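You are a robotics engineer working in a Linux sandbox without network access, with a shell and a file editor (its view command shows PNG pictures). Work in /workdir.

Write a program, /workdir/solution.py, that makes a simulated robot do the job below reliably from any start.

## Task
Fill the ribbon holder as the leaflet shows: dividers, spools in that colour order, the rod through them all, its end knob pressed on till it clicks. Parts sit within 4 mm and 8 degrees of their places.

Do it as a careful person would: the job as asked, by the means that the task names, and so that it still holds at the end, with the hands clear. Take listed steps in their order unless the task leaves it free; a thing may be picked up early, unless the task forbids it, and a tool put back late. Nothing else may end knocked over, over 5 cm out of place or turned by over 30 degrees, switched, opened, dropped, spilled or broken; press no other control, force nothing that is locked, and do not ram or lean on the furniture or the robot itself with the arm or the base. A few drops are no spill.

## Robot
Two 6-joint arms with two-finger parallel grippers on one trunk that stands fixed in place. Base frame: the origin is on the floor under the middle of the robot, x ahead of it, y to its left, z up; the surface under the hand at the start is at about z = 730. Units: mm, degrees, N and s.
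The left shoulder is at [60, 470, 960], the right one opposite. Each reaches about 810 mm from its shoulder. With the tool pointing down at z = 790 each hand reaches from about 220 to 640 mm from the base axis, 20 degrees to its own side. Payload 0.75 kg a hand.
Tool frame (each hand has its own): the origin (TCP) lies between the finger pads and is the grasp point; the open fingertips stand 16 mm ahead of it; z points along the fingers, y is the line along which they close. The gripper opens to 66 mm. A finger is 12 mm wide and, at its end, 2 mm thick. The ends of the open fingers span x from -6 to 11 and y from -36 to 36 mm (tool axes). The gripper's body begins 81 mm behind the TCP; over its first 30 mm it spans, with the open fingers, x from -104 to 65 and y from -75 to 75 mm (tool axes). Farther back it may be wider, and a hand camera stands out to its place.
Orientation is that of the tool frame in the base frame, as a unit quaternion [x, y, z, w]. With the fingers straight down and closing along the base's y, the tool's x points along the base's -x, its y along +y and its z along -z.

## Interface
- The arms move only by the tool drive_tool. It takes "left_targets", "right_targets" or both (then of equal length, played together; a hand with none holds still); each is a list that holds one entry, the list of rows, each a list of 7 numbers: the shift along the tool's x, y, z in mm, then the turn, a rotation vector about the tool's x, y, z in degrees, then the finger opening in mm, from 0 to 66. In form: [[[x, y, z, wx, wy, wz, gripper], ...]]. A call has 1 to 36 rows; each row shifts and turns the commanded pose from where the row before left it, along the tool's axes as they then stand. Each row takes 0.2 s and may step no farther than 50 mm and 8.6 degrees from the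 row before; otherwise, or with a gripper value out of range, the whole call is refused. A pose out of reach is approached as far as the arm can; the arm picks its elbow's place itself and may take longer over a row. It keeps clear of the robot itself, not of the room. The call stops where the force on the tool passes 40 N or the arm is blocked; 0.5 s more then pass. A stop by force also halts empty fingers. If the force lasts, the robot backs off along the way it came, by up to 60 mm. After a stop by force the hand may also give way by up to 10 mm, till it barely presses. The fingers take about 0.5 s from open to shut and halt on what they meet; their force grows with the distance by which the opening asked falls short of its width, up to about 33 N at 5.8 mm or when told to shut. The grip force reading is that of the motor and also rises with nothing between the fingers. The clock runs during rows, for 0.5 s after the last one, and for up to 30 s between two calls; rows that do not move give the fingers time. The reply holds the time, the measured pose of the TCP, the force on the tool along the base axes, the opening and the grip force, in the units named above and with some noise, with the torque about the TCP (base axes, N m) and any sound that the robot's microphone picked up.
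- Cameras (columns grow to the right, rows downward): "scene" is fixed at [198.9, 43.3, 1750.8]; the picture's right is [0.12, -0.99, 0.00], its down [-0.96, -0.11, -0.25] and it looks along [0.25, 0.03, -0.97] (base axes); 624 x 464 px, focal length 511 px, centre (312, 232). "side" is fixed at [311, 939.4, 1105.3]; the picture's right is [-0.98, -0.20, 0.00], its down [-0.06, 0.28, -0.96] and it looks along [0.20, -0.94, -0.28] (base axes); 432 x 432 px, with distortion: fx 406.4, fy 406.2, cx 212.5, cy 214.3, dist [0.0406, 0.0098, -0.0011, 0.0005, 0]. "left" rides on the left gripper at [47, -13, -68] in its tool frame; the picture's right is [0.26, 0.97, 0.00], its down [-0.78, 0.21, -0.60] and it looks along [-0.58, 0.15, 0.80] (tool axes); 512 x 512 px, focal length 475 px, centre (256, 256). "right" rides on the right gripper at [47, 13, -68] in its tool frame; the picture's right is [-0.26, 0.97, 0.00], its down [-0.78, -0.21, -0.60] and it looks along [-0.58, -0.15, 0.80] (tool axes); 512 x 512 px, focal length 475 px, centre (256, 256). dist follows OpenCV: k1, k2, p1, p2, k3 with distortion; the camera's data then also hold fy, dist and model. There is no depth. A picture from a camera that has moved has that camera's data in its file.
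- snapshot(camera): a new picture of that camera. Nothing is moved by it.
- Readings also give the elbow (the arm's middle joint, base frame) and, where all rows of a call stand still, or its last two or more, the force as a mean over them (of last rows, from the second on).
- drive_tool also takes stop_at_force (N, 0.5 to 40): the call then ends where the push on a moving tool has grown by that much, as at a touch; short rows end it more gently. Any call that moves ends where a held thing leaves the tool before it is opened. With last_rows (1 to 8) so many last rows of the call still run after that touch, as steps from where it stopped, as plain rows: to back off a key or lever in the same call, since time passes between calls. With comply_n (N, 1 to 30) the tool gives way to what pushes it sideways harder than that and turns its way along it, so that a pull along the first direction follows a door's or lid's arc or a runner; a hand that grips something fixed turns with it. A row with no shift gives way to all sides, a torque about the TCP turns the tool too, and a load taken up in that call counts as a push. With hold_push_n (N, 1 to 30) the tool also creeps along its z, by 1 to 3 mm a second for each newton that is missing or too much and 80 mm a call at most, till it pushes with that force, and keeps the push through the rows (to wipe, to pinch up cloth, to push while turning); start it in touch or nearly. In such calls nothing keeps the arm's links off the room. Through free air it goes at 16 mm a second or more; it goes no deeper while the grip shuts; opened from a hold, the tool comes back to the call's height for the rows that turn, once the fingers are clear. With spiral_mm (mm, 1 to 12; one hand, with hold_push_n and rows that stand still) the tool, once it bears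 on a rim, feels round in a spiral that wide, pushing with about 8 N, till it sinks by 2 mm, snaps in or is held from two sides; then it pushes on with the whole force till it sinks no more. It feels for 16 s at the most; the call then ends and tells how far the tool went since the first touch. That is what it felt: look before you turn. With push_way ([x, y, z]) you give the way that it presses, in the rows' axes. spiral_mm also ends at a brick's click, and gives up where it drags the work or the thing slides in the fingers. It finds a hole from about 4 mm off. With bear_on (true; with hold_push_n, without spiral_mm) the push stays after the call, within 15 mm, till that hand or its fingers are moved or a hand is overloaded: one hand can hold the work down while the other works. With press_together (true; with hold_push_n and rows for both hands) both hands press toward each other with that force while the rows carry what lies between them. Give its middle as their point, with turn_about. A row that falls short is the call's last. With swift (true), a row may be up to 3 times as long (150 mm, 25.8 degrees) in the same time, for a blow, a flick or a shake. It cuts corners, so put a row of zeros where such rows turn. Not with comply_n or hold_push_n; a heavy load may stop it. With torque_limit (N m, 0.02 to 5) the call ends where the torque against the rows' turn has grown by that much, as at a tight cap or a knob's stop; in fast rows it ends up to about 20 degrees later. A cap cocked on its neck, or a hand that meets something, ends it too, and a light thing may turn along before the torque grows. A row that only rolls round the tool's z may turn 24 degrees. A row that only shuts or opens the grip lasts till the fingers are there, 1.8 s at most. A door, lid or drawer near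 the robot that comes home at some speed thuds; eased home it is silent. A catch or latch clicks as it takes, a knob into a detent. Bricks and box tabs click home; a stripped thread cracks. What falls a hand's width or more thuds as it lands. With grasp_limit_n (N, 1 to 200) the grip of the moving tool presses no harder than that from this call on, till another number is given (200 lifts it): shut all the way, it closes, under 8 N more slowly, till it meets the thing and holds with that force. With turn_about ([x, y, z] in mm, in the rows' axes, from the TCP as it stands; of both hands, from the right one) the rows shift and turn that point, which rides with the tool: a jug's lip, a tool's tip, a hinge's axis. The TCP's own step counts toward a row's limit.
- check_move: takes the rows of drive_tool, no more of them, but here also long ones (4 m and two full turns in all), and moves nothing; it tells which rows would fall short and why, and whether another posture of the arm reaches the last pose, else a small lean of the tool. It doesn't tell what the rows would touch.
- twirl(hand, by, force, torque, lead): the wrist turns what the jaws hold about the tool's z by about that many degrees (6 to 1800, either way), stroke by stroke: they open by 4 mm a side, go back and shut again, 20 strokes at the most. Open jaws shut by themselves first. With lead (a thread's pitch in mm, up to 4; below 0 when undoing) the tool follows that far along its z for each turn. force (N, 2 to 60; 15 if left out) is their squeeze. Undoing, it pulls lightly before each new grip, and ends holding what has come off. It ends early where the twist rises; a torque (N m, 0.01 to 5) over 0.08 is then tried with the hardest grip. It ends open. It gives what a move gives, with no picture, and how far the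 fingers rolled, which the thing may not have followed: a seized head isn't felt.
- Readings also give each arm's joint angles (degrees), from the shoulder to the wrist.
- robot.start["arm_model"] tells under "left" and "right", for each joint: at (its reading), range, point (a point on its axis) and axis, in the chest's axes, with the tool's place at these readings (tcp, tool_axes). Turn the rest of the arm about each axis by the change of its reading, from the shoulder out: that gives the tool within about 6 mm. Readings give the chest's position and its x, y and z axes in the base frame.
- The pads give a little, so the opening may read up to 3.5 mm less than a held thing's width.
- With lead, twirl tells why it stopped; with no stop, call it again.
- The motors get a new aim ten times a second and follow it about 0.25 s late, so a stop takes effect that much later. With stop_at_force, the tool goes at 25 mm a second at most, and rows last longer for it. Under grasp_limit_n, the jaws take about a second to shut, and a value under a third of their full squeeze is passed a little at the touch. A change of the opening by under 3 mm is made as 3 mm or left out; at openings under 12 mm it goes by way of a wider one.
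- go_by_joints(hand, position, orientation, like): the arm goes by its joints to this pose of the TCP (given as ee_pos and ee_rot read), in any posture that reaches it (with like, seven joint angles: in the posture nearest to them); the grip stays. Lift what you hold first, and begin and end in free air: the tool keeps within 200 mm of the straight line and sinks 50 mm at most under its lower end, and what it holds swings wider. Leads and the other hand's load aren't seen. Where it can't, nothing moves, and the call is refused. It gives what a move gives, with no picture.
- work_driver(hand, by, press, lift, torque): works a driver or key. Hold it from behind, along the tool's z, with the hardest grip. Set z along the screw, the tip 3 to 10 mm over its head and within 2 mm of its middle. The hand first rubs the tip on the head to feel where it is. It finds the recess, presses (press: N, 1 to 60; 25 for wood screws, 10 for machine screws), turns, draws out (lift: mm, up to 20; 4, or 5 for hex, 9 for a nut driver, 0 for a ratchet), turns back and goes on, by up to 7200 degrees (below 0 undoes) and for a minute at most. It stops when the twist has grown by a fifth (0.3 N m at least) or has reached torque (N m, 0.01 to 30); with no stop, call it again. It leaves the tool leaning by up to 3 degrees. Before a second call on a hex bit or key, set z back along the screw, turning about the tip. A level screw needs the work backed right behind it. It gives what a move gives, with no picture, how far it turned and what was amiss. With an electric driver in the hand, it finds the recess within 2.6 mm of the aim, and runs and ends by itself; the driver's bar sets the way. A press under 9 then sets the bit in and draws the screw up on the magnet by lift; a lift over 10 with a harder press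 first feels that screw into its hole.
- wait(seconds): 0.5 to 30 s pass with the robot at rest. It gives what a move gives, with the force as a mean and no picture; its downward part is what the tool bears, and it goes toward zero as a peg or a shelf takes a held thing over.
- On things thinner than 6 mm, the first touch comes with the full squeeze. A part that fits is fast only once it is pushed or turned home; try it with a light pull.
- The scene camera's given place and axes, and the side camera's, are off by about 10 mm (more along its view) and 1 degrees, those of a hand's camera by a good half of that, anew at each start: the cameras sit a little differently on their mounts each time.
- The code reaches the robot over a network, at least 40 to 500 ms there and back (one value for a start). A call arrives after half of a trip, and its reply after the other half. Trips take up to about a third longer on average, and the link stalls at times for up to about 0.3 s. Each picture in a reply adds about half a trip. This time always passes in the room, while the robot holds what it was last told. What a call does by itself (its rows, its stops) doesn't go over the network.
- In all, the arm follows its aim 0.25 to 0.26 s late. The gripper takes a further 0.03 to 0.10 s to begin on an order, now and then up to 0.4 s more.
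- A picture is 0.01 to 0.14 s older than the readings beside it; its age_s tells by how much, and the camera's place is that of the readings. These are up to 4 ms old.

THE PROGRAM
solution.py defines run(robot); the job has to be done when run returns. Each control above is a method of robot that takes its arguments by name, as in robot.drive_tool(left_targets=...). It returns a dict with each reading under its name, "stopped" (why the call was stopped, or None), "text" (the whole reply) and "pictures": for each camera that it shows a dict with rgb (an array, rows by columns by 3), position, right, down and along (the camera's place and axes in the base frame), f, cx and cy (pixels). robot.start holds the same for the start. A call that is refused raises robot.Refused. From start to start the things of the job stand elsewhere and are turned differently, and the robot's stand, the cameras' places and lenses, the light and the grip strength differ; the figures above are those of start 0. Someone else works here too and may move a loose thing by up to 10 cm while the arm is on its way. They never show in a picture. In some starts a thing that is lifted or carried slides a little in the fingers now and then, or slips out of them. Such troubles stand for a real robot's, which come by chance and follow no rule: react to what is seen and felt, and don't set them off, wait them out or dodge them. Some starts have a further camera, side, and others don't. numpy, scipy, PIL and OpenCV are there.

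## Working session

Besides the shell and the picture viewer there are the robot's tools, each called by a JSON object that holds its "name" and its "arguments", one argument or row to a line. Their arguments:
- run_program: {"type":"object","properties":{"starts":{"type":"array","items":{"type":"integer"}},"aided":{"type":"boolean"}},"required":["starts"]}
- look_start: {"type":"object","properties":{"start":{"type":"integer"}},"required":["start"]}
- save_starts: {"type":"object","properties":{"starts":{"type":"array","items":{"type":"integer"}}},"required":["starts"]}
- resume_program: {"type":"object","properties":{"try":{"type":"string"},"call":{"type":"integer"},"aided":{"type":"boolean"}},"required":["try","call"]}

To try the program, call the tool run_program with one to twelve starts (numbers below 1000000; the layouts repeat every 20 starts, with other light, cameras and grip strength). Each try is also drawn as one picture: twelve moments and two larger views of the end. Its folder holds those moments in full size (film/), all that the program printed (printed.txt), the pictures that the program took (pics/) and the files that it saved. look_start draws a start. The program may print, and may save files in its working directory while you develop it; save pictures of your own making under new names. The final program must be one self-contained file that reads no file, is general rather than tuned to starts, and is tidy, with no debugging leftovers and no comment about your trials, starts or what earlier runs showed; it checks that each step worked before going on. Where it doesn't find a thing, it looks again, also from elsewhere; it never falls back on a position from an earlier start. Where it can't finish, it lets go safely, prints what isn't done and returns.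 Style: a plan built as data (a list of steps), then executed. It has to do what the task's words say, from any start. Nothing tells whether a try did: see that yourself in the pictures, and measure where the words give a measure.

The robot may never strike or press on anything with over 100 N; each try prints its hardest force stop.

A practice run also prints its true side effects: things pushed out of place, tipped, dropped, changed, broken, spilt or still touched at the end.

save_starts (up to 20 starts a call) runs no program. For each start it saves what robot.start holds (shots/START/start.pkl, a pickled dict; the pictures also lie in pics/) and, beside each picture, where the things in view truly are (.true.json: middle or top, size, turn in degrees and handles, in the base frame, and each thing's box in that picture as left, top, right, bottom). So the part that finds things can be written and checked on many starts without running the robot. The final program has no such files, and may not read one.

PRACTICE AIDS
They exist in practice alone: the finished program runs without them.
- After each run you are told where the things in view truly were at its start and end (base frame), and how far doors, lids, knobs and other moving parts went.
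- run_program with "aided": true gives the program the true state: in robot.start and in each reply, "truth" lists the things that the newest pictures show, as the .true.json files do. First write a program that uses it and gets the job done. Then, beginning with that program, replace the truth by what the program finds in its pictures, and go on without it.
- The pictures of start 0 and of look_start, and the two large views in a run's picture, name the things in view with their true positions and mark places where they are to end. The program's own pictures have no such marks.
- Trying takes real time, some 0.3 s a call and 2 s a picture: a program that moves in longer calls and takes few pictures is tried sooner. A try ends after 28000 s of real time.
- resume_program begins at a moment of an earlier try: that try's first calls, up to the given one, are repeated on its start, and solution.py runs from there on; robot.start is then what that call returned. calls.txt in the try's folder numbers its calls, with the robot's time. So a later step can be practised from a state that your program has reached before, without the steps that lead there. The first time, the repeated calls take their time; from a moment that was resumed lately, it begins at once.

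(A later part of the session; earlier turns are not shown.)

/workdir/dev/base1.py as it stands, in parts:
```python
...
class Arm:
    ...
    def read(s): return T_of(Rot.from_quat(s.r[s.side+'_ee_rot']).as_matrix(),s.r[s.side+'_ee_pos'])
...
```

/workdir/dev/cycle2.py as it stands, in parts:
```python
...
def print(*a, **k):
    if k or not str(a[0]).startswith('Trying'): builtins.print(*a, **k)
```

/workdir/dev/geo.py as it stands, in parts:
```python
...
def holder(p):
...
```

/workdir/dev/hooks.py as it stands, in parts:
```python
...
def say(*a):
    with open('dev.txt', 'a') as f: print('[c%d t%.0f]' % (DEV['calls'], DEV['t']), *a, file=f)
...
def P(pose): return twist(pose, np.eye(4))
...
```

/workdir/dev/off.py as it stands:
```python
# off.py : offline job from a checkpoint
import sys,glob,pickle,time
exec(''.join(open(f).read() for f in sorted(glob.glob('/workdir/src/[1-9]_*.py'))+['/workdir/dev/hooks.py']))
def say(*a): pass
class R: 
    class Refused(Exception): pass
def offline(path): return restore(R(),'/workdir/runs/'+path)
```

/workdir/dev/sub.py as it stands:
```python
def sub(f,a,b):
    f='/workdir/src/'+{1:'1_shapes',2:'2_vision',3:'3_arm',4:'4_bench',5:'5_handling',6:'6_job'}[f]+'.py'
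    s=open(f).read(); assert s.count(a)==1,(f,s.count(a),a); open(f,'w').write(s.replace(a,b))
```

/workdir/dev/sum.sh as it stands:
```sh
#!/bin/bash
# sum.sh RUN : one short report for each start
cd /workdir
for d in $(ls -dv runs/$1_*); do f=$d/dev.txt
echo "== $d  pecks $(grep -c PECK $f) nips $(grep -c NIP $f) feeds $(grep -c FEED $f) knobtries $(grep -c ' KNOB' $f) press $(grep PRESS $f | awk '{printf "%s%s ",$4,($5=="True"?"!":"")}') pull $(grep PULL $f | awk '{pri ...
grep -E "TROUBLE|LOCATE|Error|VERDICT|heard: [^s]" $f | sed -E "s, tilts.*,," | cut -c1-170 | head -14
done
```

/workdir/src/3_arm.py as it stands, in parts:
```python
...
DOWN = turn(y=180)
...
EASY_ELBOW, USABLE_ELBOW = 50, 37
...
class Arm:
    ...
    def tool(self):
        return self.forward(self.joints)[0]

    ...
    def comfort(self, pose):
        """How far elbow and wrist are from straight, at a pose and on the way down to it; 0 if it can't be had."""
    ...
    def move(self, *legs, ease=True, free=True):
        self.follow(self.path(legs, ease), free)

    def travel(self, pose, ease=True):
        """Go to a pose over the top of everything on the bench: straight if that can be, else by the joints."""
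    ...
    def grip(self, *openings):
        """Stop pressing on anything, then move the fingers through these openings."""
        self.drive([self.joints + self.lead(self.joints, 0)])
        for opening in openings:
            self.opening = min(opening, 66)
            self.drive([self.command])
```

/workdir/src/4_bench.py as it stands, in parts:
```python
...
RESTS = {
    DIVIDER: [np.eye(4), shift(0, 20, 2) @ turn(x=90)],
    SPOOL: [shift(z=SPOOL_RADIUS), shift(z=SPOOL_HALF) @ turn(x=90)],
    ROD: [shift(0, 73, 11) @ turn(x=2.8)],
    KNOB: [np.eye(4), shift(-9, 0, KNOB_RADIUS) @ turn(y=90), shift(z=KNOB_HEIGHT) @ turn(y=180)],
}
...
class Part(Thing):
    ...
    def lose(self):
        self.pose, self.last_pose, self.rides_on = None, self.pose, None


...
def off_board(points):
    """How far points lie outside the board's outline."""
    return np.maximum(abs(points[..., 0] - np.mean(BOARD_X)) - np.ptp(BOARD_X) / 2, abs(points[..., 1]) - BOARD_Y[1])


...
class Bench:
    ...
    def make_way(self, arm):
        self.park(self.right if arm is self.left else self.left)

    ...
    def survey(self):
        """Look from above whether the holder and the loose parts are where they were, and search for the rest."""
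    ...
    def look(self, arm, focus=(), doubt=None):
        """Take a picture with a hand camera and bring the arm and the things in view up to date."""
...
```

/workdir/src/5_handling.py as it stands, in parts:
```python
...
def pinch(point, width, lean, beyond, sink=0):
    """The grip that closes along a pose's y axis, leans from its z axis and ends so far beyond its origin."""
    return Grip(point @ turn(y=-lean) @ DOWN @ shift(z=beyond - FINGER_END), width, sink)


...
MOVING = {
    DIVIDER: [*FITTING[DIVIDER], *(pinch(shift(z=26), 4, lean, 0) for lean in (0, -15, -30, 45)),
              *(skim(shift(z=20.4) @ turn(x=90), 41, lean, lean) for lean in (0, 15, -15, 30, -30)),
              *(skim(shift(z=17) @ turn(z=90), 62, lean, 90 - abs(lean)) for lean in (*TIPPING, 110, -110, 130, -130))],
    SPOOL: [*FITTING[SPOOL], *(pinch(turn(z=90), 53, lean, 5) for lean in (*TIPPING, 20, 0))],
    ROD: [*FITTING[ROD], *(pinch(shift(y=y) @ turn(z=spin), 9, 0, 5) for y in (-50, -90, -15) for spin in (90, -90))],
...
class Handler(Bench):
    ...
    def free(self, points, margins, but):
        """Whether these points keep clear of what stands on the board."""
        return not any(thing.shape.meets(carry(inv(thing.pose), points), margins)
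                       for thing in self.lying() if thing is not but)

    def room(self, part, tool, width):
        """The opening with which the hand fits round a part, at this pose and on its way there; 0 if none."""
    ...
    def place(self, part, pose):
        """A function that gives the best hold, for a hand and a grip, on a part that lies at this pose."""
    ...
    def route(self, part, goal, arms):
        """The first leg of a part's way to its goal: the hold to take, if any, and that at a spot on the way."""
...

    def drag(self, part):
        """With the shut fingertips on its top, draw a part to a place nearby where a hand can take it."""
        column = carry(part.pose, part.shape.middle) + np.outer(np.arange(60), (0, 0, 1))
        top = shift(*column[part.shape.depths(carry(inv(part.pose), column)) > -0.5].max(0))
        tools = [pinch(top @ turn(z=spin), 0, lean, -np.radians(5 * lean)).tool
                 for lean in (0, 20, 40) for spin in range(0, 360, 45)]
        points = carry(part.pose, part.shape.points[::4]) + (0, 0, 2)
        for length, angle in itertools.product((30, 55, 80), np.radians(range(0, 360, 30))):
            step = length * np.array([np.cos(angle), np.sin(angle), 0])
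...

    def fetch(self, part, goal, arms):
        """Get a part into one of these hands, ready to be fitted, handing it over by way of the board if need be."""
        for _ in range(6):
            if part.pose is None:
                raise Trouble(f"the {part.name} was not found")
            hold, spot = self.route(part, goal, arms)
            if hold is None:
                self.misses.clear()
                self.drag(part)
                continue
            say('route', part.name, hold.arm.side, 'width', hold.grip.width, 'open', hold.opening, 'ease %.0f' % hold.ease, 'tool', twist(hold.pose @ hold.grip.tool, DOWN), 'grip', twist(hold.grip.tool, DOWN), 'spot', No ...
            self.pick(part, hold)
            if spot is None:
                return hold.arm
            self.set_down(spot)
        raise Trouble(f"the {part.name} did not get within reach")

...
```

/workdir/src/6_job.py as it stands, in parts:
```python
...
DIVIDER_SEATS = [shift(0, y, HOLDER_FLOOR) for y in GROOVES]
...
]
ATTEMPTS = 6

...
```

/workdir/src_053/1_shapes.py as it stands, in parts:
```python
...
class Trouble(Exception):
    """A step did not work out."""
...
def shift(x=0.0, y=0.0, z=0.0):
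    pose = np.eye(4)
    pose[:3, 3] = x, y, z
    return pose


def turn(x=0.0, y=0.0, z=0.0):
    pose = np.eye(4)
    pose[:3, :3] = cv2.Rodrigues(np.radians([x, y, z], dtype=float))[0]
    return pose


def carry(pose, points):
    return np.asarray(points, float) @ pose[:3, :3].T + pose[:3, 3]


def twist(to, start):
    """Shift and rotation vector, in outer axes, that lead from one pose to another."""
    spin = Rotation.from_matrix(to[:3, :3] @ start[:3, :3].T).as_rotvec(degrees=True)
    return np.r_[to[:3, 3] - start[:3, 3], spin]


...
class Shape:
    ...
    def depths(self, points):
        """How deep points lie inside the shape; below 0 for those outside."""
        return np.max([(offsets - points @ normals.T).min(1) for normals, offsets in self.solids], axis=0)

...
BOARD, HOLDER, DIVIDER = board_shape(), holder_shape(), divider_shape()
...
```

```bash
cd /workdir && cat > tmp/r.py <<'E'
exec(open('/workdir/dev/off.py').read())
job=offline('047_start101/cp_slot_divider0.pkl')
part=job.dividers[1]
part.pose=shift(-176.5,-44.4)@RESTS[DIVIDER][1]@shift(0,0,0)
part.pose=shift(-176.5,-44.4,2)@turn(x=90)
goal=job.holder.pose@DIVIDER_SEATS[1]
t=time.time(); print(job.route(part,goal,job.arms), time.time()-t)
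start=job.place(part,part.pose)
for i,g in enumerate(MOVING[DIVIDER]):
    for a in job.arms:
        h=start(a,g)
        if h.ease: print(i,g.width,a.side,h.opening,round(h.ease),P(h.pose@g.tool@inv(DOWN)))
E
grep -E 'LOCATE|route|TROUBLE|DRAG|CHECK' runs/047_start101/dev.txt | cut -c1-150 | head -30; python3 tmp/r.py
```

```text
[c19 t26] CHECKPOINT get_ready
[c19 t26] route divider 1 left width 4 open 32 ease 41 tool [  19.2 -189.9   34.9    0.   -30.     0.1] grip [-21.    0.   34.9   0.  -30.    0. ] spo
[c45 t66] CHECKPOINT slot_divider0
[c575 t721] LOCATE divider 2 [-165.1 -207.4   15. ] [-180.1 -199.9    6.3   73.6   43.9   53.1] 134 0.95 1.5
[c575 t721] route divider 2 left width 62 open 66 ease 46 tool [-164.8 -208.1   23.9    2.1    1.4  -26.4] grip [ -0.  -14.9  19.6  61.9 -61.9  73.7] 
[c600 t776] route divider 2 left width 62 open 66 ease 50 tool [-176.4   14.1   15.8   31.1   31.4  -85.5] grip [ -0.  -13.8  28.6  39.  -39.   83.7] 
[c629 t816] TROUBLE slot divider 2 into its grooves the divider 2 is not where it was expected
[c636 t832] LOCATE divider 2 [-179.  -73.   15.] [-177.2  -55.3    6.1   92.3    1.6   -0.8] 138 0.91 1.5
[c636 t832] DRAG divider 2 left [ 0. 30.  0.] [-177.   -75.6   23.3    0.     0.     0. ]
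[c648 t871] LOCATE divider 2 [-179.   -68.2   15. ] [-176.9  -49.1    3.2   86.2    0.6   -0.8] 142 0.91 1.5
[c648 t871] DRAG divider 2 left [ 0. 30.  0.] [-176.9  -69.4   22.6    0.     0.     0. ]
[c660 t913] LOCATE divider 2 [-179.4  -63.1   15. ] [-176.5  -44.4    2.    90.    -0.2   -0.2] 122 0.90 0.0
[c660 t913] DRAG divider 2 left [15. 26.  0.] [-176.6  -64.7   20.     0.     0.     0. ]
[c671 t950] LOCATE divider 2 [-176.5  -58.1   15. ] [-174.3  -40.1    6.1   92.3    1.    -1.3] 139 0.91 1.5
[c671 t950] DRAG divider 2 left [15. 26.  0.] [-174.3  -60.4   23.3    0.     0.     0. ]
[c683 t989] LOCATE divider 2 [-173.3  -53.9   15. ] [-170.4  -34.5    2.4   86.1    0.5   -1.1] 143 0.92 1.5
[c683 t989] DRAG divider 2 left [26. 15.  0.] [-170.5  -54.8   21.8    0.     0.     0. ]
[c695 t1033] LOCATE divider 2 [-167.2  -51.6   15. ] [-164.5  -32.7    2.    90.     0.1    0.1] 123 0.87 0.0
[c695 t1033] DRAG divider 2 left [26. 15.  0.] [-164.4  -53.    20.     0.     0.     0. ]
[c707 t1076] LOCATE divider 2 [ 254.  -115.9   15. ] [-138.2  -17.7    2.    90.     0.     0. ] 0 0.00 1.5
[c712 t1091] LOCATE divider 2 [ 244.1 -219.3   15. ] [ 266.3 -219.     3.    25.5  -66.2  -93. ] 66 0.92 1.5
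[c712 t1091] TROUBLE slot divider 2 into its grooves the divider 2 did not get within reach
[c715 t1100] TROUBLE slot divider 2 into its grooves the divider 2 lies so that no hand can take it
[c716 t1100] TROUBLE slot divider 2 into its grooves the divider 2 lies so that no hand can take it
[c717 t1100] TROUBLE slot divider 2 into its grooves the divider 2 lies so that no hand can take it
[c718 t1100] TROUBLE slot divider 2 into its grooves the divider 2 lies so that no hand can take it
(Hold(arm=<__main__.Arm object at 0x7f119c70c6e0>, grip=<__main__.Grip object at 0x7f119cfee690>, pose=array([[  -1. ,   -0. ,    0. , -176.5],
       [   0. ,   -0. ,   -1. ,  -44.4],
       [   0. ,   -1. ,    0. ,    2. ],
       [   0. ,    0. ,    0. ,    1. ]]), opening=66, ease=70, merit=np.float64(138.63703305156272)), Hold(arm=<__main__.Arm object at 0x7f119c70c6e0>, grip=<__main__.Grip object at 0x7f119cfee690>, pose=array([[  -1.,   -0.,    0., -178.],
       [   0.,   -0.,   -1.,   45.],
       [   0.,   -1.,    0.,    2.],
       [   0.,    0.,    0.,    1.]]), opening=66, ease=70, merit=np.float64(138.63703305156272))) 5.567414283752441
11 41 left 66 70 [-172.5  -64.8   17.1   23.5    0.   178.5]
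27 62 left 66 50 [-176.5  -55.9   17.1  -15.7  -15.7  -89. ]
28 62 left 66 50 [-176.5  -55.9   17.1  -15.7   15.7   89. ]
29 62 left 66 50 [-176.5  -49.8   15.8  -31.3  -31.3  -86. ]
30 62 left 66 50 [-176.5  -49.8   15.8  -31.3   31.3   86. ]
```

```bash
cd /workdir && python3 - <<'E'
exec(open('dev/sub.py').read())
s=open('src/5_handling.py').read()
a=s.index('    def drag(self, part):'); b=s.index('    def fetch(self')
s=s[:a]+'''    def ways_out(self, part):
        """Free shifts along the board after which a hand could take a part, the shortest first."""
        points = carry(part.pose, part.shape.points[::4]) + (0, 0, 2)
        for length, angle in itertools.product((30, 55, 80), np.radians(range(0, 360, 30))):
            step = length * np.array([np.cos(angle), np.sin(angle), 0])
            if off_board(points + step).max() < 10 and all(
                    self.free(points + share * step, np.full(len(points), margin), part)
                    for share, margin in ((0.4, 0), (1, 8))):
                place = self.place(part, shift(*step) @ part.pose)
                if any(place(arm, grip).ease >= EASY_ELBOW for arm in self.arms for grip in MOVING[part.shape]):
                    yield shift(*step)

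    def drag(self, part):
        """With the shut fingertips on its top, draw a part toward a place where a hand can take it."""
        column = carry(part.pose, part.shape.middle) + np.outer(np.arange(60), (0, 0, 1))
        top = shift(*column[part.shape.depths(carry(inv(part.pose), column)) > -0.5].max(0))
        tools = [pinch(top @ turn(z=spin), 0, lean, -np.radians(5 * lean)).tool
                 for lean in (0, 20, 40) for spin in range(0, 360, 45)]
        for way in self.ways_out(part):
            for tool, arm in itertools.product(tools, self.arms):
                if all(self.room(part, end, 0) and arm.comfort(end) > USABLE_ELBOW for end in (tool, way @ tool)):
                    say('DRAG', part.name, arm.side, way[:3, 3], twist(tool, DOWN))  #dev
                    self.make_way(arm)
                    arm.opening = 66
                    arm.travel(shift(z=25) @ tool)
                    self.look(arm)
                    arm.grip(0)
                    arm.move((shift(z=-5) @ tool, 5), (shift(z=-5) @ way @ tool, 8), free=False)
                    say('  dragged', twist(arm.tool, way @ tool), arm.force)  #dev
                    arm.move((shift(z=30) @ arm.tool, 7))
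                    part.lose()
                    self.survey()
                    return
        raise Trouble(f"the {part.name} lies so that no hand can take it")

'''+s[b:]
open('src/5_handling.py','w').write(s)
sub(6,"ATTEMPTS = 6","ATTEMPTS = 8")
E
sed -i 's/"TROUBLE|LOCATE|Error|VERDICT/"TROUBLE|LOCATE|REGRIP|DRAG|Error|VERDICT/' dev/sum.sh
dev/b.sh dev/full.py
```

```text
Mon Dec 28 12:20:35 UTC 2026
```

{"name": "run_program", "arguments": {
  "starts": [200,201,202,203,204,205,206,207,208,209,210,211],
  "aided": true
}}

```text
start 200: the program ran to its end; ended at 1040 s after 666 calls; force stops 0; side effects: none; picture: runs/058_start200/film.png
truly, at the start (base frame, mm): ribbon spool middle [380.0, -25.0, 765.0], turned 0.0 degrees; ribbon spool middle [380.0, -181.0, 765.0], turned 0.0 degrees; ribbon spool middle [380.0, -129.0, 765.0], turned 0.0 degrees; ribbon spool middle [380.0, 27.0, 765.0], turned 0.0 degrees; ribbon spool middle [380.0, -77.0, 765.0], turned 0.0 degrees; divider middle [530.0, -68.0, 759.0], turned -90.0 degrees; divider middle [530.0, -108.0, 759.0], turned -90.0 degrees; divider middle [530.0, -148.0, 759.0], turned -90.0 degrees; divider middle [530.0, -188.0, 759.0], turned -90.0 degrees; spool rod middle [360.0, 324.0, 757.0], turned -179.0 degrees; end knob middle [346.0, 133.0, 748.0], turned 7.0 degrees; ribbon holder middle [490.0, 122.0, 767.0], turned -90.0 degrees; ribbon work board middle [450.0, 122.0, 744.0], turned -90.0 degrees
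truly, at the end (base frame, mm): ribbon spool middle [497.0, 176.0, 775.0], turned 178.0 degrees; ribbon spool middle [496.0, 147.0, 775.0], turned -2.0 degrees; ribbon spool middle [492.0, 120.0, 775.0], turned -2.0 degrees; ribbon spool middle [490.0, 90.0, 775.0], turned -1.0 degrees; ribbon spool middle [490.0, 63.0, 775.0], turned 179.0 degrees; divider middle [495.0, 161.0, 769.0], turned -92.0 degrees; divider middle [494.0, 134.0, 769.0], turned -92.0 degrees; divider middle [492.0, 106.0, 769.0], turned -92.0 degrees; divider middle [491.0, 77.0, 769.0], turned -92.0 degrees; spool rod middle [493.0, 123.0, 774.0], turned -165.0 degrees; end knob middle [491.0, 34.0, 774.0], turned 179.0 degrees; leaf pane middle [446.0, 608.0, 739.0], turned 0.0 degrees; leaf pane middle [444.0, 692.0, 739.0], turned -94.0 degrees; leaf pane middle [552.0, 596.0, 739.0], turned 144.0 degrees; leaf pane middle [545.0, 674.0, 739.0], turned 38.0 degrees
The ribbon holder is filled.

start 201: the program ran to its end; ended at 1168 s after 761 calls; force stops 0; side effects: none; picture: runs/058_start201/film.png
truly, at the start (base frame, mm): ribbon spool middle [330.0, 25.0, 765.0], turned 0.0 degrees; ribbon spool middle [330.0, -131.0, 765.0], turned 0.0 degrees; ribbon spool middle [330.0, -79.0, 765.0], turned 0.0 degrees; ribbon spool middle [330.0, 77.0, 765.0], turned 0.0 degrees; ribbon spool middle [330.0, -27.0, 765.0], turned 0.0 degrees; divider middle [480.0, -18.0, 759.0], turned -90.0 degrees; divider middle [480.0, -58.0, 759.0], turned -90.0 degrees; divider middle [480.0, -98.0, 759.0], turned -90.0 degrees; divider middle [480.0, -138.0, 759.0], turned -90.0 degrees; spool rod middle [310.0, 374.0, 757.0], turned -179.0 degrees; end knob middle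 [325.0, 231.0, 748.0], turned 84.0 degrees; ribbon holder middle [440.0, 172.0, 767.0], turned -90.0 degrees; ribbon work board middle [400.0, 172.0, 744.0], turned -90.0 degrees
truly, at the end (base frame, mm): ribbon spool middle [447.0, 183.0, 775.0], turned 3.0 degrees; ribbon spool middle [447.0, 156.0, 775.0], turned 5.0 degrees; ribbon spool middle [450.0, 128.0, 775.0], turned -174.0 degrees; ribbon spool middle [452.0, 100.0, 775.0], turned 4.0 degrees; ribbon spool middle [456.0, 73.0, 775.0], turned -176.0 degrees; divider middle [447.0, 170.0, 769.0], turned -86.0 degrees; divider middle [449.0, 142.0, 769.0], turned -86.0 degrees; divider middle [451.0, 115.0, 769.0], turned -86.0 degrees; divider middle [453.0, 87.0, 769.0], turned 94.0 degrees; spool rod middle [449.0, 133.0, 774.0], turned -175.0 degrees; end knob middle [456.0, 43.0, 774.0], turned -175.0 degrees; leaf pane middle [396.0, 658.0, 739.0], turned 0.0 degrees; leaf pane middle [394.0, 742.0, 739.0], turned -94.0 degrees; leaf pane middle [502.0, 646.0, 739.0], turned 144.0 degrees; leaf pane middle [495.0, 724.0, 739.0], turned 38.0 degrees
Trying to push the rod through from the left: the rod does not go through.
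Trying to push the rod through from the left: the rod does not go through.
The ribbon holder is filled.

start 202: the program ran to its end; ended at 924 s after 559 calls; force stops 0; side effects: none; picture: runs/058_start202/film.png
truly, at the start (base frame, mm): ribbon spool middle [380.0, -25.0, 765.0], turned 0.0 degrees; ribbon spool middle [380.0, -181.0, 765.0], turned 0.0 degrees; ribbon spool middle [380.0, -129.0, 765.0], turned 0.0 degrees; ribbon spool middle [380.0, 27.0, 765.0], turned 0.0 degrees; ribbon spool middle [380.0, -77.0, 765.0], turned 0.0 degrees; divider middle [530.0, -68.0, 759.0], turned -90.0 degrees; divider middle [530.0, -108.0, 759.0], turned -90.0 degrees; divider middle [530.0, -148.0, 759.0], turned -90.0 degrees; divider middle [530.0, -188.0, 759.0], turned -90.0 degrees; spool rod middle [360.0, 324.0, 757.0], turned -179.0 degrees; end knob middle [407.0, 85.0, 748.0], turned 68.0 degrees; ribbon work board middle [450.0, 122.0, 744.0], turned -90.0 degrees; ribbon holder middle [490.0, 122.0, 767.0], turned -90.0 degrees
truly, at the end (base frame, mm): ribbon spool middle [486.0, 178.0, 775.0], turned -180.0 degrees; ribbon spool middle [490.0, 148.0, 775.0], turned 0.0 degrees; ribbon spool middle [488.0, 121.0, 775.0], turned 1.0 degrees; ribbon spool middle [491.0, 92.0, 775.0], turned -179.0 degrees; ribbon spool middle [486.0, 65.0, 775.0], turned -180.0 degrees; divider middle [488.0, 164.0, 769.0], turned -89.0 degrees; divider middle [488.0, 135.0, 769.0], turned -89.0 degrees; divider middle [488.0, 107.0, 769.0], turned -89.0 degrees; divider middle [489.0, 80.0, 769.0], turned -89.0 degrees; spool rod middle [487.0, 125.0, 774.0], turned -163.0 degrees; end knob middle [489.0, 35.0, 774.0], turned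 1.0 degrees; leaf pane middle [446.0, 608.0, 739.0], turned 0.0 degrees; leaf pane middle [444.0, 692.0, 739.0], turned -94.0 degrees; leaf pane middle [552.0, 596.0, 739.0], turned 144.0 degrees; leaf pane middle [545.0, 674.0, 739.0], turned 38.0 degrees
The ribbon holder is filled.

start 203: the program ran to its end; ended at 735 s after 512 calls; force stops 0; side effects: none; picture: runs/058_start203/film.png
truly, at the start (base frame, mm): ribbon spool middle [330.0, -125.0, 765.0], turned 0.0 degrees; ribbon spool middle [330.0, -281.0, 765.0], turned 0.0 degrees; ribbon spool middle [330.0, -229.0, 765.0], turned 0.0 degrees; ribbon spool middle [330.0, -73.0, 765.0], turned 0.0 degrees; ribbon spool middle [330.0, -177.0, 765.0], turned 0.0 degrees; divider middle [480.0, -168.0, 759.0], turned -90.0 degrees; divider middle [480.0, -208.0, 759.0], turned -90.0 degrees; divider middle [480.0, -248.0, 759.0], turned -90.0 degrees; divider middle [480.0, -288.0, 759.0], turned -90.0 degrees; spool rod middle [310.0, 224.0, 757.0], turned -179.0 degrees; end knob middle [354.0, -19.0, 748.0], turned -73.0 degrees; ribbon holder middle [440.0, 22.0, 767.0], turned -90.0 degrees; ribbon work board middle [400.0, 22.0, 744.0], turned -90.0 degrees; ribbon holder leaflet middle [738.0, 3.0, 863.0], turned -103.0 degrees
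truly, at the end (base frame, mm): ribbon spool middle [436.0, 77.0, 775.0], turned 0.0 degrees; ribbon spool middle [441.0, 47.0, 775.0], turned -2.0 degrees; ribbon spool middle [438.0, 19.0, 775.0], turned -1.0 degrees; ribbon spool middle [440.0, -8.0, 775.0], turned -1.0 degrees; ribbon spool middle [436.0, -36.0, 775.0], turned 0.0 degrees; divider middle [439.0, 63.0, 769.0], turned -90.0 degrees; divider middle [438.0, 35.0, 769.0], turned -90.0 degrees; divider middle [438.0, 6.0, 769.0], turned -90.0 degrees; divider middle [438.0, -21.0, 769.0], turned -90.0 degrees; spool rod middle [438.0, 23.0, 774.0], turned -164.0 degrees; end knob middle [438.0, -66.0, 774.0], turned -180.0 degrees; leaf pane middle [396.0, 508.0, 739.0], turned 0.0 degrees
The ribbon holder is filled.

start 204: the program ran to its end; ended at 940 s after 577 calls; force stops 0; side effects: none; picture: runs/058_start204/film.png
truly, at the start (base frame, mm): ribbon spool middle [430.0, -25.0, 765.0], turned 0.0 degrees; ribbon spool middle [430.0, -181.0, 765.0], turned 0.0 degrees; ribbon spool middle [430.0, -129.0, 765.0], turned 0.0 degrees; ribbon spool middle [430.0, 27.0, 765.0], turned 0.0 degrees; ribbon spool middle [430.0, -77.0, 765.0], turned 0.0 degrees; divider middle [580.0, -68.0, 759.0], turned -90.0 degrees; divider middle [580.0, -108.0, 759.0], turned -90.0 degrees; divider middle [580.0, -148.0, 759.0], turned -90.0 degrees; divider middle [580.0, -188.0, 759.0], turned -90.0 degrees; spool rod middle [410.0, 324.0, 757.0], turned -179.0 degrees; end knob middle [432.0, 172.0, 748.0], turned -152.0 degrees; ribbon work board middle [500.0, 122.0, 744.0], turned -90.0 degrees; ribbon holder middle [540.0, 122.0, 767.0], turned -90.0 degrees; ribbon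 holder leaflet middle [824.0, 123.0, 863.0], turned -83.0 degrees
truly, at the end (base frame, mm): ribbon spool middle [549.0, 175.0, 775.0], turned 172.0 degrees; ribbon spool middle [549.0, 148.0, 775.0], turned -4.0 degrees; ribbon spool middle [545.0, 121.0, 775.0], turned -4.0 degrees; ribbon spool middle [543.0, 91.0, 775.0], turned -4.0 degrees; ribbon spool middle [540.0, 64.0, 775.0], turned 176.0 degrees; divider middle [548.0, 162.0, 769.0], turned -94.0 degrees; divider middle [546.0, 134.0, 769.0], turned -94.0 degrees; divider middle [544.0, 106.0, 769.0], turned -94.0 degrees; divider middle [543.0, 78.0, 769.0], turned -94.0 degrees; spool rod middle [545.0, 124.0, 774.0], turned -168.0 degrees; end knob middle [538.0, 35.0, 774.0], turned -4.0 degrees; leaf pane middle [496.0, 608.0, 739.0], turned 0.0 degrees; leaf pane middle [494.0, 692.0, 739.0], turned -94.0 degrees; leaf pane middle [602.0, 596.0, 739.0], turned 144.0 degrees; leaf pane middle [595.0, 674.0, 739.0], turned 38.0 degrees
The ribbon holder is filled.

start 205: the program ran to its end; ended at 1085 s after 624 calls; force stops 0; side effects: none; picture: runs/058_start205/film.png
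truly, at the start (base frame, mm): ribbon spool middle [330.0, -25.0, 765.0], turned 0.0 degrees; ribbon spool middle [330.0, -181.0, 765.0], turned 0.0 degrees; ribbon spool middle [330.0, -129.0, 765.0], turned 0.0 degrees; ribbon spool middle [330.0, 27.0, 765.0], turned 0.0 degrees; ribbon spool middle [330.0, -77.0, 765.0], turned 0.0 degrees; divider middle [480.0, -68.0, 759.0], turned -90.0 degrees; divider middle [480.0, -108.0, 759.0], turned -90.0 degrees; divider middle [480.0, -148.0, 759.0], turned -90.0 degrees; divider middle [480.0, -188.0, 759.0], turned -90.0 degrees; spool rod middle [310.0, 324.0, 757.0], turned -179.0 degrees; end knob middle [384.0, 14.0, 749.0], turned 180.0 degrees; ribbon holder middle [440.0, 122.0, 767.0], turned -90.0 degrees; ribbon work board middle [400.0, 122.0, 744.0], turned -90.0 degrees; ribbon holder leaflet middle [705.0, 8.0, 863.0], turned -93.0 degrees
truly, at the end (base frame, mm): ribbon spool middle [446.0, 178.0, 775.0], turned 177.0 degrees; ribbon spool middle [441.0, 149.0, 775.0], turned -4.0 degrees; ribbon spool middle [440.0, 121.0, 775.0], turned -3.0 degrees; ribbon spool middle [438.0, 93.0, 775.0], turned -4.0 degrees; ribbon spool middle [435.0, 66.0, 775.0], turned 175.0 degrees; divider middle [444.0, 164.0, 769.0], turned -94.0 degrees; divider middle [442.0, 135.0, 769.0], turned 86.0 degrees; divider middle [440.0, 107.0, 769.0], turned 86.0 degrees; divider middle [438.0, 80.0, 769.0], turned 87.0 degrees; spool rod middle [440.0, 126.0, 774.0], turned -168.0 degrees; end knob middle [435.0, 37.0, 774.0], turned -4.0 degrees; leaf pane middle [396.0, 608.0, 739.0], turned 0.0 degrees; leaf pane middle [393.0, 692.0, 739.0], turned -94.0 degrees; leaf pane middle [501.0, 597.0, 739.0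], turned 144.0 degrees; leaf pane middle [494.0, 674.0, 739.0], turned 38.0 degrees
The ribbon holder is filled.

start 206: the program ran to its end; ended at 1062 s after 615 calls; force stops 0; side effects: none; picture: runs/058_start206/film.png
truly, at the start (base frame, mm): ribbon spool middle [380.0, -75.0, 765.0], turned 0.0 degrees; ribbon spool middle [380.0, -231.0, 765.0], turned 0.0 degrees; ribbon spool middle [380.0, -179.0, 765.0], turned 0.0 degrees; ribbon spool middle [380.0, -23.0, 765.0], turned 0.0 degrees; ribbon spool middle [380.0, -127.0, 765.0], turned 0.0 degrees; divider middle [530.0, -118.0, 759.0], turned -90.0 degrees; divider middle [530.0, -158.0, 759.0], turned -90.0 degrees; divider middle [530.0, -198.0, 759.0], turned -90.0 degrees; divider middle [530.0, -238.0, 759.0], turned -90.0 degrees; spool rod middle [360.0, 274.0, 757.0], turned -179.0 degrees; end knob middle [350.0, 47.0, 748.0], turned 52.0 degrees; ribbon work board middle [450.0, 72.0, 744.0], turned -90.0 degrees; ribbon holder middle [490.0, 72.0, 767.0], turned -90.0 degrees
truly, at the end (base frame, mm): ribbon spool middle [504.0, 122.0, 775.0], turned 176.0 degrees; ribbon spool middle [503.0, 95.0, 775.0], turned -3.0 degrees; ribbon spool middle [500.0, 66.0, 775.0], turned -4.0 degrees; ribbon spool middle [496.0, 39.0, 775.0], turned 176.0 degrees; ribbon spool middle [495.0, 11.0, 775.0], turned -3.0 degrees; divider middle [501.0, 108.0, 769.0], turned -93.0 degrees; divider middle [500.0, 80.0, 769.0], turned -94.0 degrees; divider middle [498.0, 52.0, 769.0], turned -93.0 degrees; divider middle [497.0, 24.0, 769.0], turned -93.0 degrees; spool rod middle [499.0, 69.0, 774.0], turned -167.0 degrees; end knob middle [494.0, -20.0, 774.0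], turned 177.0 degrees; leaf pane middle [446.0, 558.0, 739.0], turned 0.0 degrees; leaf pane middle [444.0, 642.0, 739.0], turned -94.0 degrees; leaf pane middle [552.0, 546.0, 739.0], turned 144.0 degrees; leaf pane middle [545.0, 624.0, 739.0], turned 38.0 degrees; leaf pane middle [671.0, 562.0, 740.0], turned 86.0 degrees
Trying to press the knob on till it clicks: the knob is not where it was expected.
The ribbon holder is filled.

start 207: the program ran to its end; ended at 1309 s after 954 calls; force stops 0; side effects: none; picture: runs/058_start207/film.png
truly, at the start (base frame, mm): ribbon spool middle [380.0, -25.0, 765.0], turned 0.0 degrees; ribbon spool middle [380.0, -181.0, 765.0], turned 0.0 degrees; ribbon spool middle [380.0, -129.0, 765.0], turned 0.0 degrees; ribbon spool middle [380.0, 27.0, 765.0], turned 0.0 degrees; ribbon spool middle [380.0, -77.0, 765.0], turned 0.0 degrees; divider middle [530.0, -68.0, 759.0], turned -90.0 degrees; divider middle [530.0, -108.0, 759.0], turned -90.0 degrees; divider middle [530.0, -148.0, 759.0], turned -90.0 degrees; divider middle [530.0, -188.0, 759.0], turned -90.0 degrees; spool rod middle [360.0, 324.0, 757.0], turned -179.0 degrees; end knob middle [374.0, 146.0, 748.0], turned 86.0 degrees; ribbon work board middle [450.0, 122.0, 744.0], turned -90.0 degrees; ribbon holder middle [490.0, 122.0, 767.0], turned -90.0 degrees
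truly, at the end (base frame, mm): ribbon spool middle [501.0, 122.0, 775.0], turned 173.0 degrees; ribbon spool middle [499.0, 97.0, 775.0], turned -11.0 degrees; ribbon spool middle [495.0, 68.0, 775.0], turned -10.0 degrees; ribbon spool middle [493.0, 40.0, 775.0], turned -6.0 degrees; ribbon spool middle [487.0, 12.0, 775.0], turned 171.0 degrees; divider middle [501.0, 109.0, 769.0], turned -99.0 degrees; divider middle [497.0, 82.0, 769.0], turned -99.0 degrees; divider middle [492.0, 54.0, 769.0], turned -99.0 degrees; divider middle [488.0, 26.0, 769.0], turned -99.0 degrees; spool rod middle [496.0, 71.0, 774.0], turned -174.0 degrees; end knob middle [482.0, -17.0, 774.0], turned -9.0 degrees; leaf pane middle [446.0, 608.0, 739.0], turned 0.0 degrees; leaf pane middle [444.0, 692.0, 739.0], turned -94.0 degrees; leaf pane middle [552.0, 596.0, 739.0], turned 144.0 degrees; leaf pane middle [545.0, 674.0, 739.0], turned 38.0 degrees
Trying to push the rod through from the left: the rod does not go through.
Trying to push the rod through from the left: the rod does not go through.
Trying to push the rod through from the left: the rod does not go through.
Trying to push the rod through from the left: the rod does not go through.
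The ribbon holder is filled.

start 208: the program ran to its end; ended at 966 s after 609 calls; force stops 0; side effects: none; picture: runs/058_start208/film.png
truly, at the start (base frame, mm): ribbon spool middle [330.0, -25.0, 765.0], turned 0.0 degrees; ribbon spool middle [330.0, -181.0, 765.0], turned 0.0 degrees; ribbon spool middle [330.0, -129.0, 765.0], turned 0.0 degrees; ribbon spool middle [330.0, 27.0, 765.0], turned 0.0 degrees; ribbon spool middle [330.0, -77.0, 765.0], turned 0.0 degrees; divider middle [480.0, -68.0, 759.0], turned -90.0 degrees; divider middle [480.0, -108.0, 759.0], turned -90.0 degrees; divider middle [480.0, -148.0, 759.0], turned -90.0 degrees; divider middle [480.0, -188.0, 759.0], turned -90.0 degrees; spool rod middle [310.0, 324.0, 757.0], turned -179.0 degrees; end knob middle [364.0, 163.0, 748.0], turned 170.0 degrees; ribbon holder middle [440.0, 122.0, 767.0], turned -90.0 degrees; ribbon work board middle [400.0, 122.0, 744.0], turned -90.0 degrees; ribbon holder leaflet middle [728.0, 123.0, 863.0], turned -98.0 degrees
truly, at the end (base frame, mm): ribbon spool middle [438.0, 179.0, 775.0], turned -177.0 degrees; ribbon spool middle [437.0, 152.0, 775.0], turned 2.0 degrees; ribbon spool middle [441.0, 122.0, 775.0], turned 2.0 degrees; ribbon spool middle [440.0, 95.0, 775.0], turned -178.0 degrees; ribbon spool middle [441.0, 66.0, 775.0], turned -178.0 degrees; divider middle [438.0, 164.0, 769.0], turned -89.0 degrees; divider middle [439.0, 136.0, 769.0], turned 92.0 degrees; divider middle [439.0, 108.0, 769.0], turned 92.0 degrees; divider middle [440.0, 80.0, 769.0], turned 92.0 degrees; spool rod middle [438.0, 126.0, 774.0], turned -162.0 degrees; end knob middle [440.0, 36.0, 774.0], turned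 2.0 degrees; leaf pane middle [396.0, 608.0, 739.0], turned 0.0 degrees; leaf pane middle [502.0, 596.0, 739.0], turned 144.0 degrees; leaf pane middle [495.0, 674.0, 739.0], turned 38.0 degrees
The ribbon holder is filled.

start 209: the program ran to its end; ended at 1005 s after 594 calls; force stops 0; side effects: none; picture: runs/058_start209/film.png
truly, at the start (base frame, mm): ribbon spool middle [330.0, 25.0, 765.0], turned 0.0 degrees; ribbon spool middle [330.0, -131.0, 765.0], turned 0.0 degrees; ribbon spool middle [330.0, -79.0, 765.0], turned 0.0 degrees; ribbon spool middle [330.0, 77.0, 765.0], turned 0.0 degrees; ribbon spool middle [330.0, -27.0, 765.0], turned 0.0 degrees; divider middle [480.0, -18.0, 759.0], turned -90.0 degrees; divider middle [480.0, -58.0, 759.0], turned -90.0 degrees; divider middle [480.0, -98.0, 759.0], turned -90.0 degrees; divider middle [480.0, -138.0, 759.0], turned -90.0 degrees; spool rod middle [310.0, 374.0, 757.0], turned -179.0 degrees; end knob middle [333.0, 235.0, 748.0], turned 75.0 degrees; ribbon holder middle [440.0, 172.0, 767.0], turned -90.0 degrees; ribbon work board middle [400.0, 172.0, 744.0], turned -90.0 degrees
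truly, at the end (base frame, mm): ribbon spool middle [443.0, 222.0, 775.0], turned 1.0 degrees; ribbon spool middle [441.0, 194.0, 775.0], turned 1.0 degrees; ribbon spool middle [443.0, 167.0, 775.0], turned -178.0 degrees; ribbon spool middle [443.0, 138.0, 775.0], turned 1.0 degrees; ribbon spool middle [447.0, 110.0, 775.0], turned -178.0 degrees; divider middle [442.0, 208.0, 769.0], turned -89.0 degrees; divider middle [443.0, 180.0, 769.0], turned 91.0 degrees; divider middle [443.0, 152.0, 769.0], turned 91.0 degrees; divider middle [443.0, 124.0, 769.0], turned 91.0 degrees; spool rod middle [442.0, 169.0, 774.0], turned -162.0 degrees; end knob middle [444.0, 80.0, 774.0], turned -178.0 degrees; leaf pane middle [396.0, 658.0, 739.0], turned 0.0 degrees; leaf pane middle [394.0, 742.0, 739.0], turned -94.0 degrees; leaf pane middle [502.0, 646.0, 739.0], turned 144.0 degrees; leaf pane middle [495.0, 724.0, 739.0], turned 38.0 degrees
The ribbon holder is filled.

start 210: the program ran to its end; ended at 560 s after 392 calls; force stops 0; side effects: none; picture: runs/058_start210/film.png
truly, at the start (base frame, mm): ribbon spool middle [330.0, -175.0, 765.0], turned 0.0 degrees; ribbon spool middle [330.0, -331.0, 765.0], turned 0.0 degrees; ribbon spool middle [330.0, -279.0, 765.0], turned 0.0 degrees; ribbon spool middle [330.0, -123.0, 765.0], turned 0.0 degrees; ribbon spool middle [330.0, -227.0, 765.0], turned 0.0 degrees; divider middle [480.0, -218.0, 759.0], turned -90.0 degrees; divider middle [480.0, -258.0, 759.0], turned -90.0 degrees; divider middle [480.0, -298.0, 759.0], turned -90.0 degrees; divider middle [480.0, -338.0, 759.0], turned -90.0 degrees; spool rod middle [310.0, 174.0, 757.0], turned -179.0 degrees; end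 knob middle [348.0, -66.0, 748.0], turned 163.0 degrees; ribbon work board middle [400.0, -28.0, 744.0], turned -90.0 degrees; ribbon holder middle [440.0, -28.0, 767.0], turned -90.0 degrees
truly, at the end (base frame, mm): ribbon spool middle [445.0, 28.0, 775.0], turned -3.0 degrees; ribbon spool middle [445.0, 1.0, 775.0], turned -4.0 degrees; ribbon spool middle [441.0, -26.0, 775.0], turned -3.0 degrees; ribbon spool middle [439.0, -54.0, 775.0], turned -3.0 degrees; ribbon spool middle [436.0, -82.0, 775.0], turned -3.0 degrees; divider middle [445.0, 16.0, 769.0], turned -93.0 degrees; divider middle [443.0, -13.0, 769.0], turned -93.0 degrees; divider middle [440.0, -40.0, 769.0], turned -93.0 degrees; divider middle [439.0, -68.0, 769.0], turned -94.0 degrees; spool rod middle [442.0, -23.0, 774.0], turned -167.0 degrees; end knob middle [437.0, -112.0, 774.0], turned 177.0 degrees; leaf pane middle [396.0, 458.0, 739.0], turned 0.0 degrees; leaf pane middle [394.0, 542.0, 739.0], turned -94.0 degrees; leaf pane middle [495.0, 524.0, 739.0], turned 38.0 degrees; leaf pane middle [502.0, 446.0, 739.0], turned 144.0 degrees; leaf frame middle [510.0, 708.0, 736.0], turned -90.0 degrees
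The ribbon holder is filled.

start 211: the program ran to its end; ended at 927 s after 567 calls; force stops 0; side effects: none; picture: runs/058_start211/film.png
truly, at the start (base frame, mm): ribbon spool middle [380.0, -75.0, 765.0], turned 0.0 degrees; ribbon spool middle [380.0, -231.0, 765.0], turned 0.0 degrees; ribbon spool middle [380.0, -179.0, 765.0], turned 0.0 degrees; ribbon spool middle [380.0, -23.0, 765.0], turned 0.0 degrees; ribbon spool middle [380.0, -127.0, 765.0], turned 0.0 degrees; divider middle [530.0, -118.0, 759.0], turned -90.0 degrees; divider middle [530.0, -158.0, 759.0], turned -90.0 degrees; divider middle [530.0, -198.0, 759.0], turned -90.0 degrees; divider middle [530.0, -238.0, 759.0], turned -90.0 degrees; spool rod middle [360.0, 274.0, 757.0], turned -179.0 degrees; end knob middle [416.0, 110.0, 749.0], turned 37.0 degrees; ribbon holder middle [490.0, 72.0, 767.0], turned -90.0 degrees; ribbon work board middle [450.0, 72.0, 744.0], turned -90.0 degrees
truly, at the end (base frame, mm): ribbon spool middle [489.0, 130.0, 775.0], turned 176.0 degrees; ribbon spool middle [490.0, 103.0, 775.0], turned -3.0 degrees; ribbon spool middle [489.0, 74.0, 775.0], turned -2.0 degrees; ribbon spool middle [490.0, 46.0, 775.0], turned 176.0 degrees; ribbon spool middle [489.0, 20.0, 775.0], turned -3.0 degrees; divider middle [491.0, 117.0, 769.0], turned -93.0 degrees; divider middle [490.0, 88.0, 769.0], turned -93.0 degrees; divider middle [489.0, 60.0, 769.0], turned -93.0 degrees; divider middle [487.0, 33.0, 769.0], turned -93.0 degrees; spool rod middle [488.0, 78.0, 774.0], turned -167.0 degrees; end knob middle [484.0, -11.0, 774.0], turned 177.0 degrees
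The ribbon holder is filled.
```

```bash
cd /workdir; dev/sum.sh 058
```

```text
== runs/058_start200  pecks 4 nips 6 feeds 20 knobtries 1 press 15 18 21!  pull -0.2  holder [ 3.8  0.2  0.8  0.   0.  -2.5]
[c666 t1040] VERDICT div 1.3 spool 2.9 spool y [ 0.6 -0.4  0.5 -1.6 -0.6] x [ 2.7  2.4 -1.  -2.3 -1.7] rod [ -0.1   3.5 774. ] knob [ -0.1 -85.5 774. ]
== runs/058_start201  pecks 4 nips 3 feeds 66 knobtries 1 press 15 18 21!  pull -0.3  holder [  7.8 -44.2   0.8   0.    0.    5.7]
[c476 t746] TROUBLE push the rod through from the left the rod does not go through
[c552 t851] TROUBLE push the rod through from the left the rod does not go through
[c761 t1168] VERDICT div 0.7 spool 2.0 spool y [-1.4 -0.4 -0.5 -0.6  0.2] x [ 1.2 -0.9 -0.  -0.2  1.7] rod [ -0.6   4.6 774. ] knob [ -0.6 -85.7 774. ]
== runs/058_start202  pecks 5 nips 1 feeds 21 knobtries 1 press 15 18 21 24!  pull -0.3  holder [-0.8  0.3  0.8  0.   0.   0.1]
[c559 t924] VERDICT div 1.0 spool 3.6 spool y [ 0.5 -1.5 -0.5 -1.6 -0.4] x [-1.   2.3 -0.3  2.1 -3.5] rod [ -1.2   3.5 774. ] knob [ -1.2 -86.5 774. ]
== runs/058_start203  pecks 5 nips 3 feeds 18 knobtries 1 press 15!  pull -0.4  holder [-1.6  1.2  0.8  0.   0.  -0.6]
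[c512 t735] VERDICT div 0.9 spool 3.3 spool y [ 0.2 -1.8 -1.8 -0.8 -0.8] x [-2.2  2.8 -0.2  1.8 -2.2] rod [ -0.2   2.2 774. ] knob [ -0.2 -86.8 774. ]
== runs/058_start204  pecks 5 nips 1 feeds 20 knobtries 1 press 15 18!  pull 0.6  holder [ 7.  -1.2  0.8  0.   0.  -5. ]
[c577 t939] VERDICT div 1.2 spool 1.6 spool y [-0.9  0.2  1.  -1.1 -0.2] x [-0.6  1.5 -0.3  0.  -0.8] rod [ -0.6   4.  774. ] knob [ -0.6 -85.3 774. ]
== runs/058_start205  pecks 5 nips 3 feeds 18 knobtries 1 press 15 18 21 24!  pull -0.4  holder [ 1.4  0.2  0.8  0.   0.  -4.2]
[c624 t1084] VERDICT div 1.0 spool 2.9 spool y [ 0.7 -0.5 -0.6 -0.6  0.3] x [ 1.8 -1.5 -1.  -1.4 -2.9] rod [ -1.3   4.4 774. ] knob [ -1.3 -84.7 774. ]
== runs/058_start206  pecks 5 nips 3 feeds 21 knobtries 1 press 15 18 21 24 27!  pull -0.3  holder [10.2 -2.8  0.8  0.   0.  -4.3]
[c535 t902] TROUBLE press the knob on till it clicks the knob is not where it was expected
[c542 t920] LOCATE knob [-66.7  18.6  15. ] [ -65.1   18.4   -1.1    3.7   -0.7 -119.9] 56 0.91 1.5
[c615 t1062] VERDICT div 0.6 spool 2.7 spool y [0.2 1.2 0.1 0.9 0.9] x [ 1.9  2.4  1.  -1.5 -0.9] rod [ -0.2   3.  774. ] knob [ -0.2 -86.1 774. ]
== runs/058_start207  pecks 4 nips 4 feeds 112 knobtries 2 press 15 18!  pull 0.0  holder [  5.5 -56.2   0.8   0.    0.   -9.9]
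[c468 t662] TROUBLE push the rod through from the left the rod does not go through
[c546 t760] TROUBLE push the rod through from the left the rod does not go through
[c622 t861] TROUBLE push the rod through from the left the rod does not go through
[c705 t964] TROUBLE push the rod through from the left the rod does not go through
[c954 t1309] VERDICT div 0.7 spool 2.9 spool y [-1.4  1.6  0.3  0.4 -0.2] x [-2.1 -0.2  0.5  2.9  1.4] rod [  1.    3.4 774. ] knob [  1.  -85.7 774. ]
== runs/058_start208  pecks 4 nips 2 feeds 17 knobtries 1 press 15 18 21!  pull -0.1  holder [-0.5  1.1  0.8  0.   0.   0.5]
[c151 t261] REGRIP divider 3 3.1
[c609 t966] VERDICT div 0.6 spool 2.5 spool y [ 1.  2. -0.  1. -0.] x [ 0.3 -1.3  2.   0.4  0.8] rod [ -0.9   4.  774. ] knob [ -0.9 -86.  774. ]
== runs/058_start209  pecks 4 nips 3 feeds 17 knobtries 1 press 15 18 21 24 27 30!  pull -0.3  holder [ 3.6 -5.4  0.8  0.   0.   0.8]
[c594 t1005] VERDICT div 0.9 spool 3.0 spool y [-0.   0.   1.   0.  -0.1] x [ 1.5 -1.1  0.3 -0.4  3. ] rod [ -0.7   3.  774. ] knob [ -0.7 -86.  774. ]
== runs/058_start210  pecks 5 nips 1 feeds 18 knobtries 1 press 15 18!  pull -0.2  holder [ 3.   2.4  0.8  0.   0.  -4.3]
[c392 t559] VERDICT div 1.1 spool 2.7 spool y [-1.7 -0.6  0.2  0.1  0. ] x [ 0.2  1.7 -0.8 -1.2 -2.6] rod [  0.1   3.3 774. ] knob [  0.1 -85.9 774. ]
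== runs/058_start211  pecks 7 nips 1 feeds 23 knobtries 1 press 15 18 21!  pull -0.0  holder [-0.1  2.9  0.8  0.   0.  -3.8]
[c567 t927] VERDICT div 0.8 spool 2.8 spool y [-0.6  0.5 -0.5 -0.4  1.5] x [-2.7 -0.5 -0.2  2.   2.2] rod [ -1.4   3.4 774. ] knob [ -1.4 -85.6 774. ]
```

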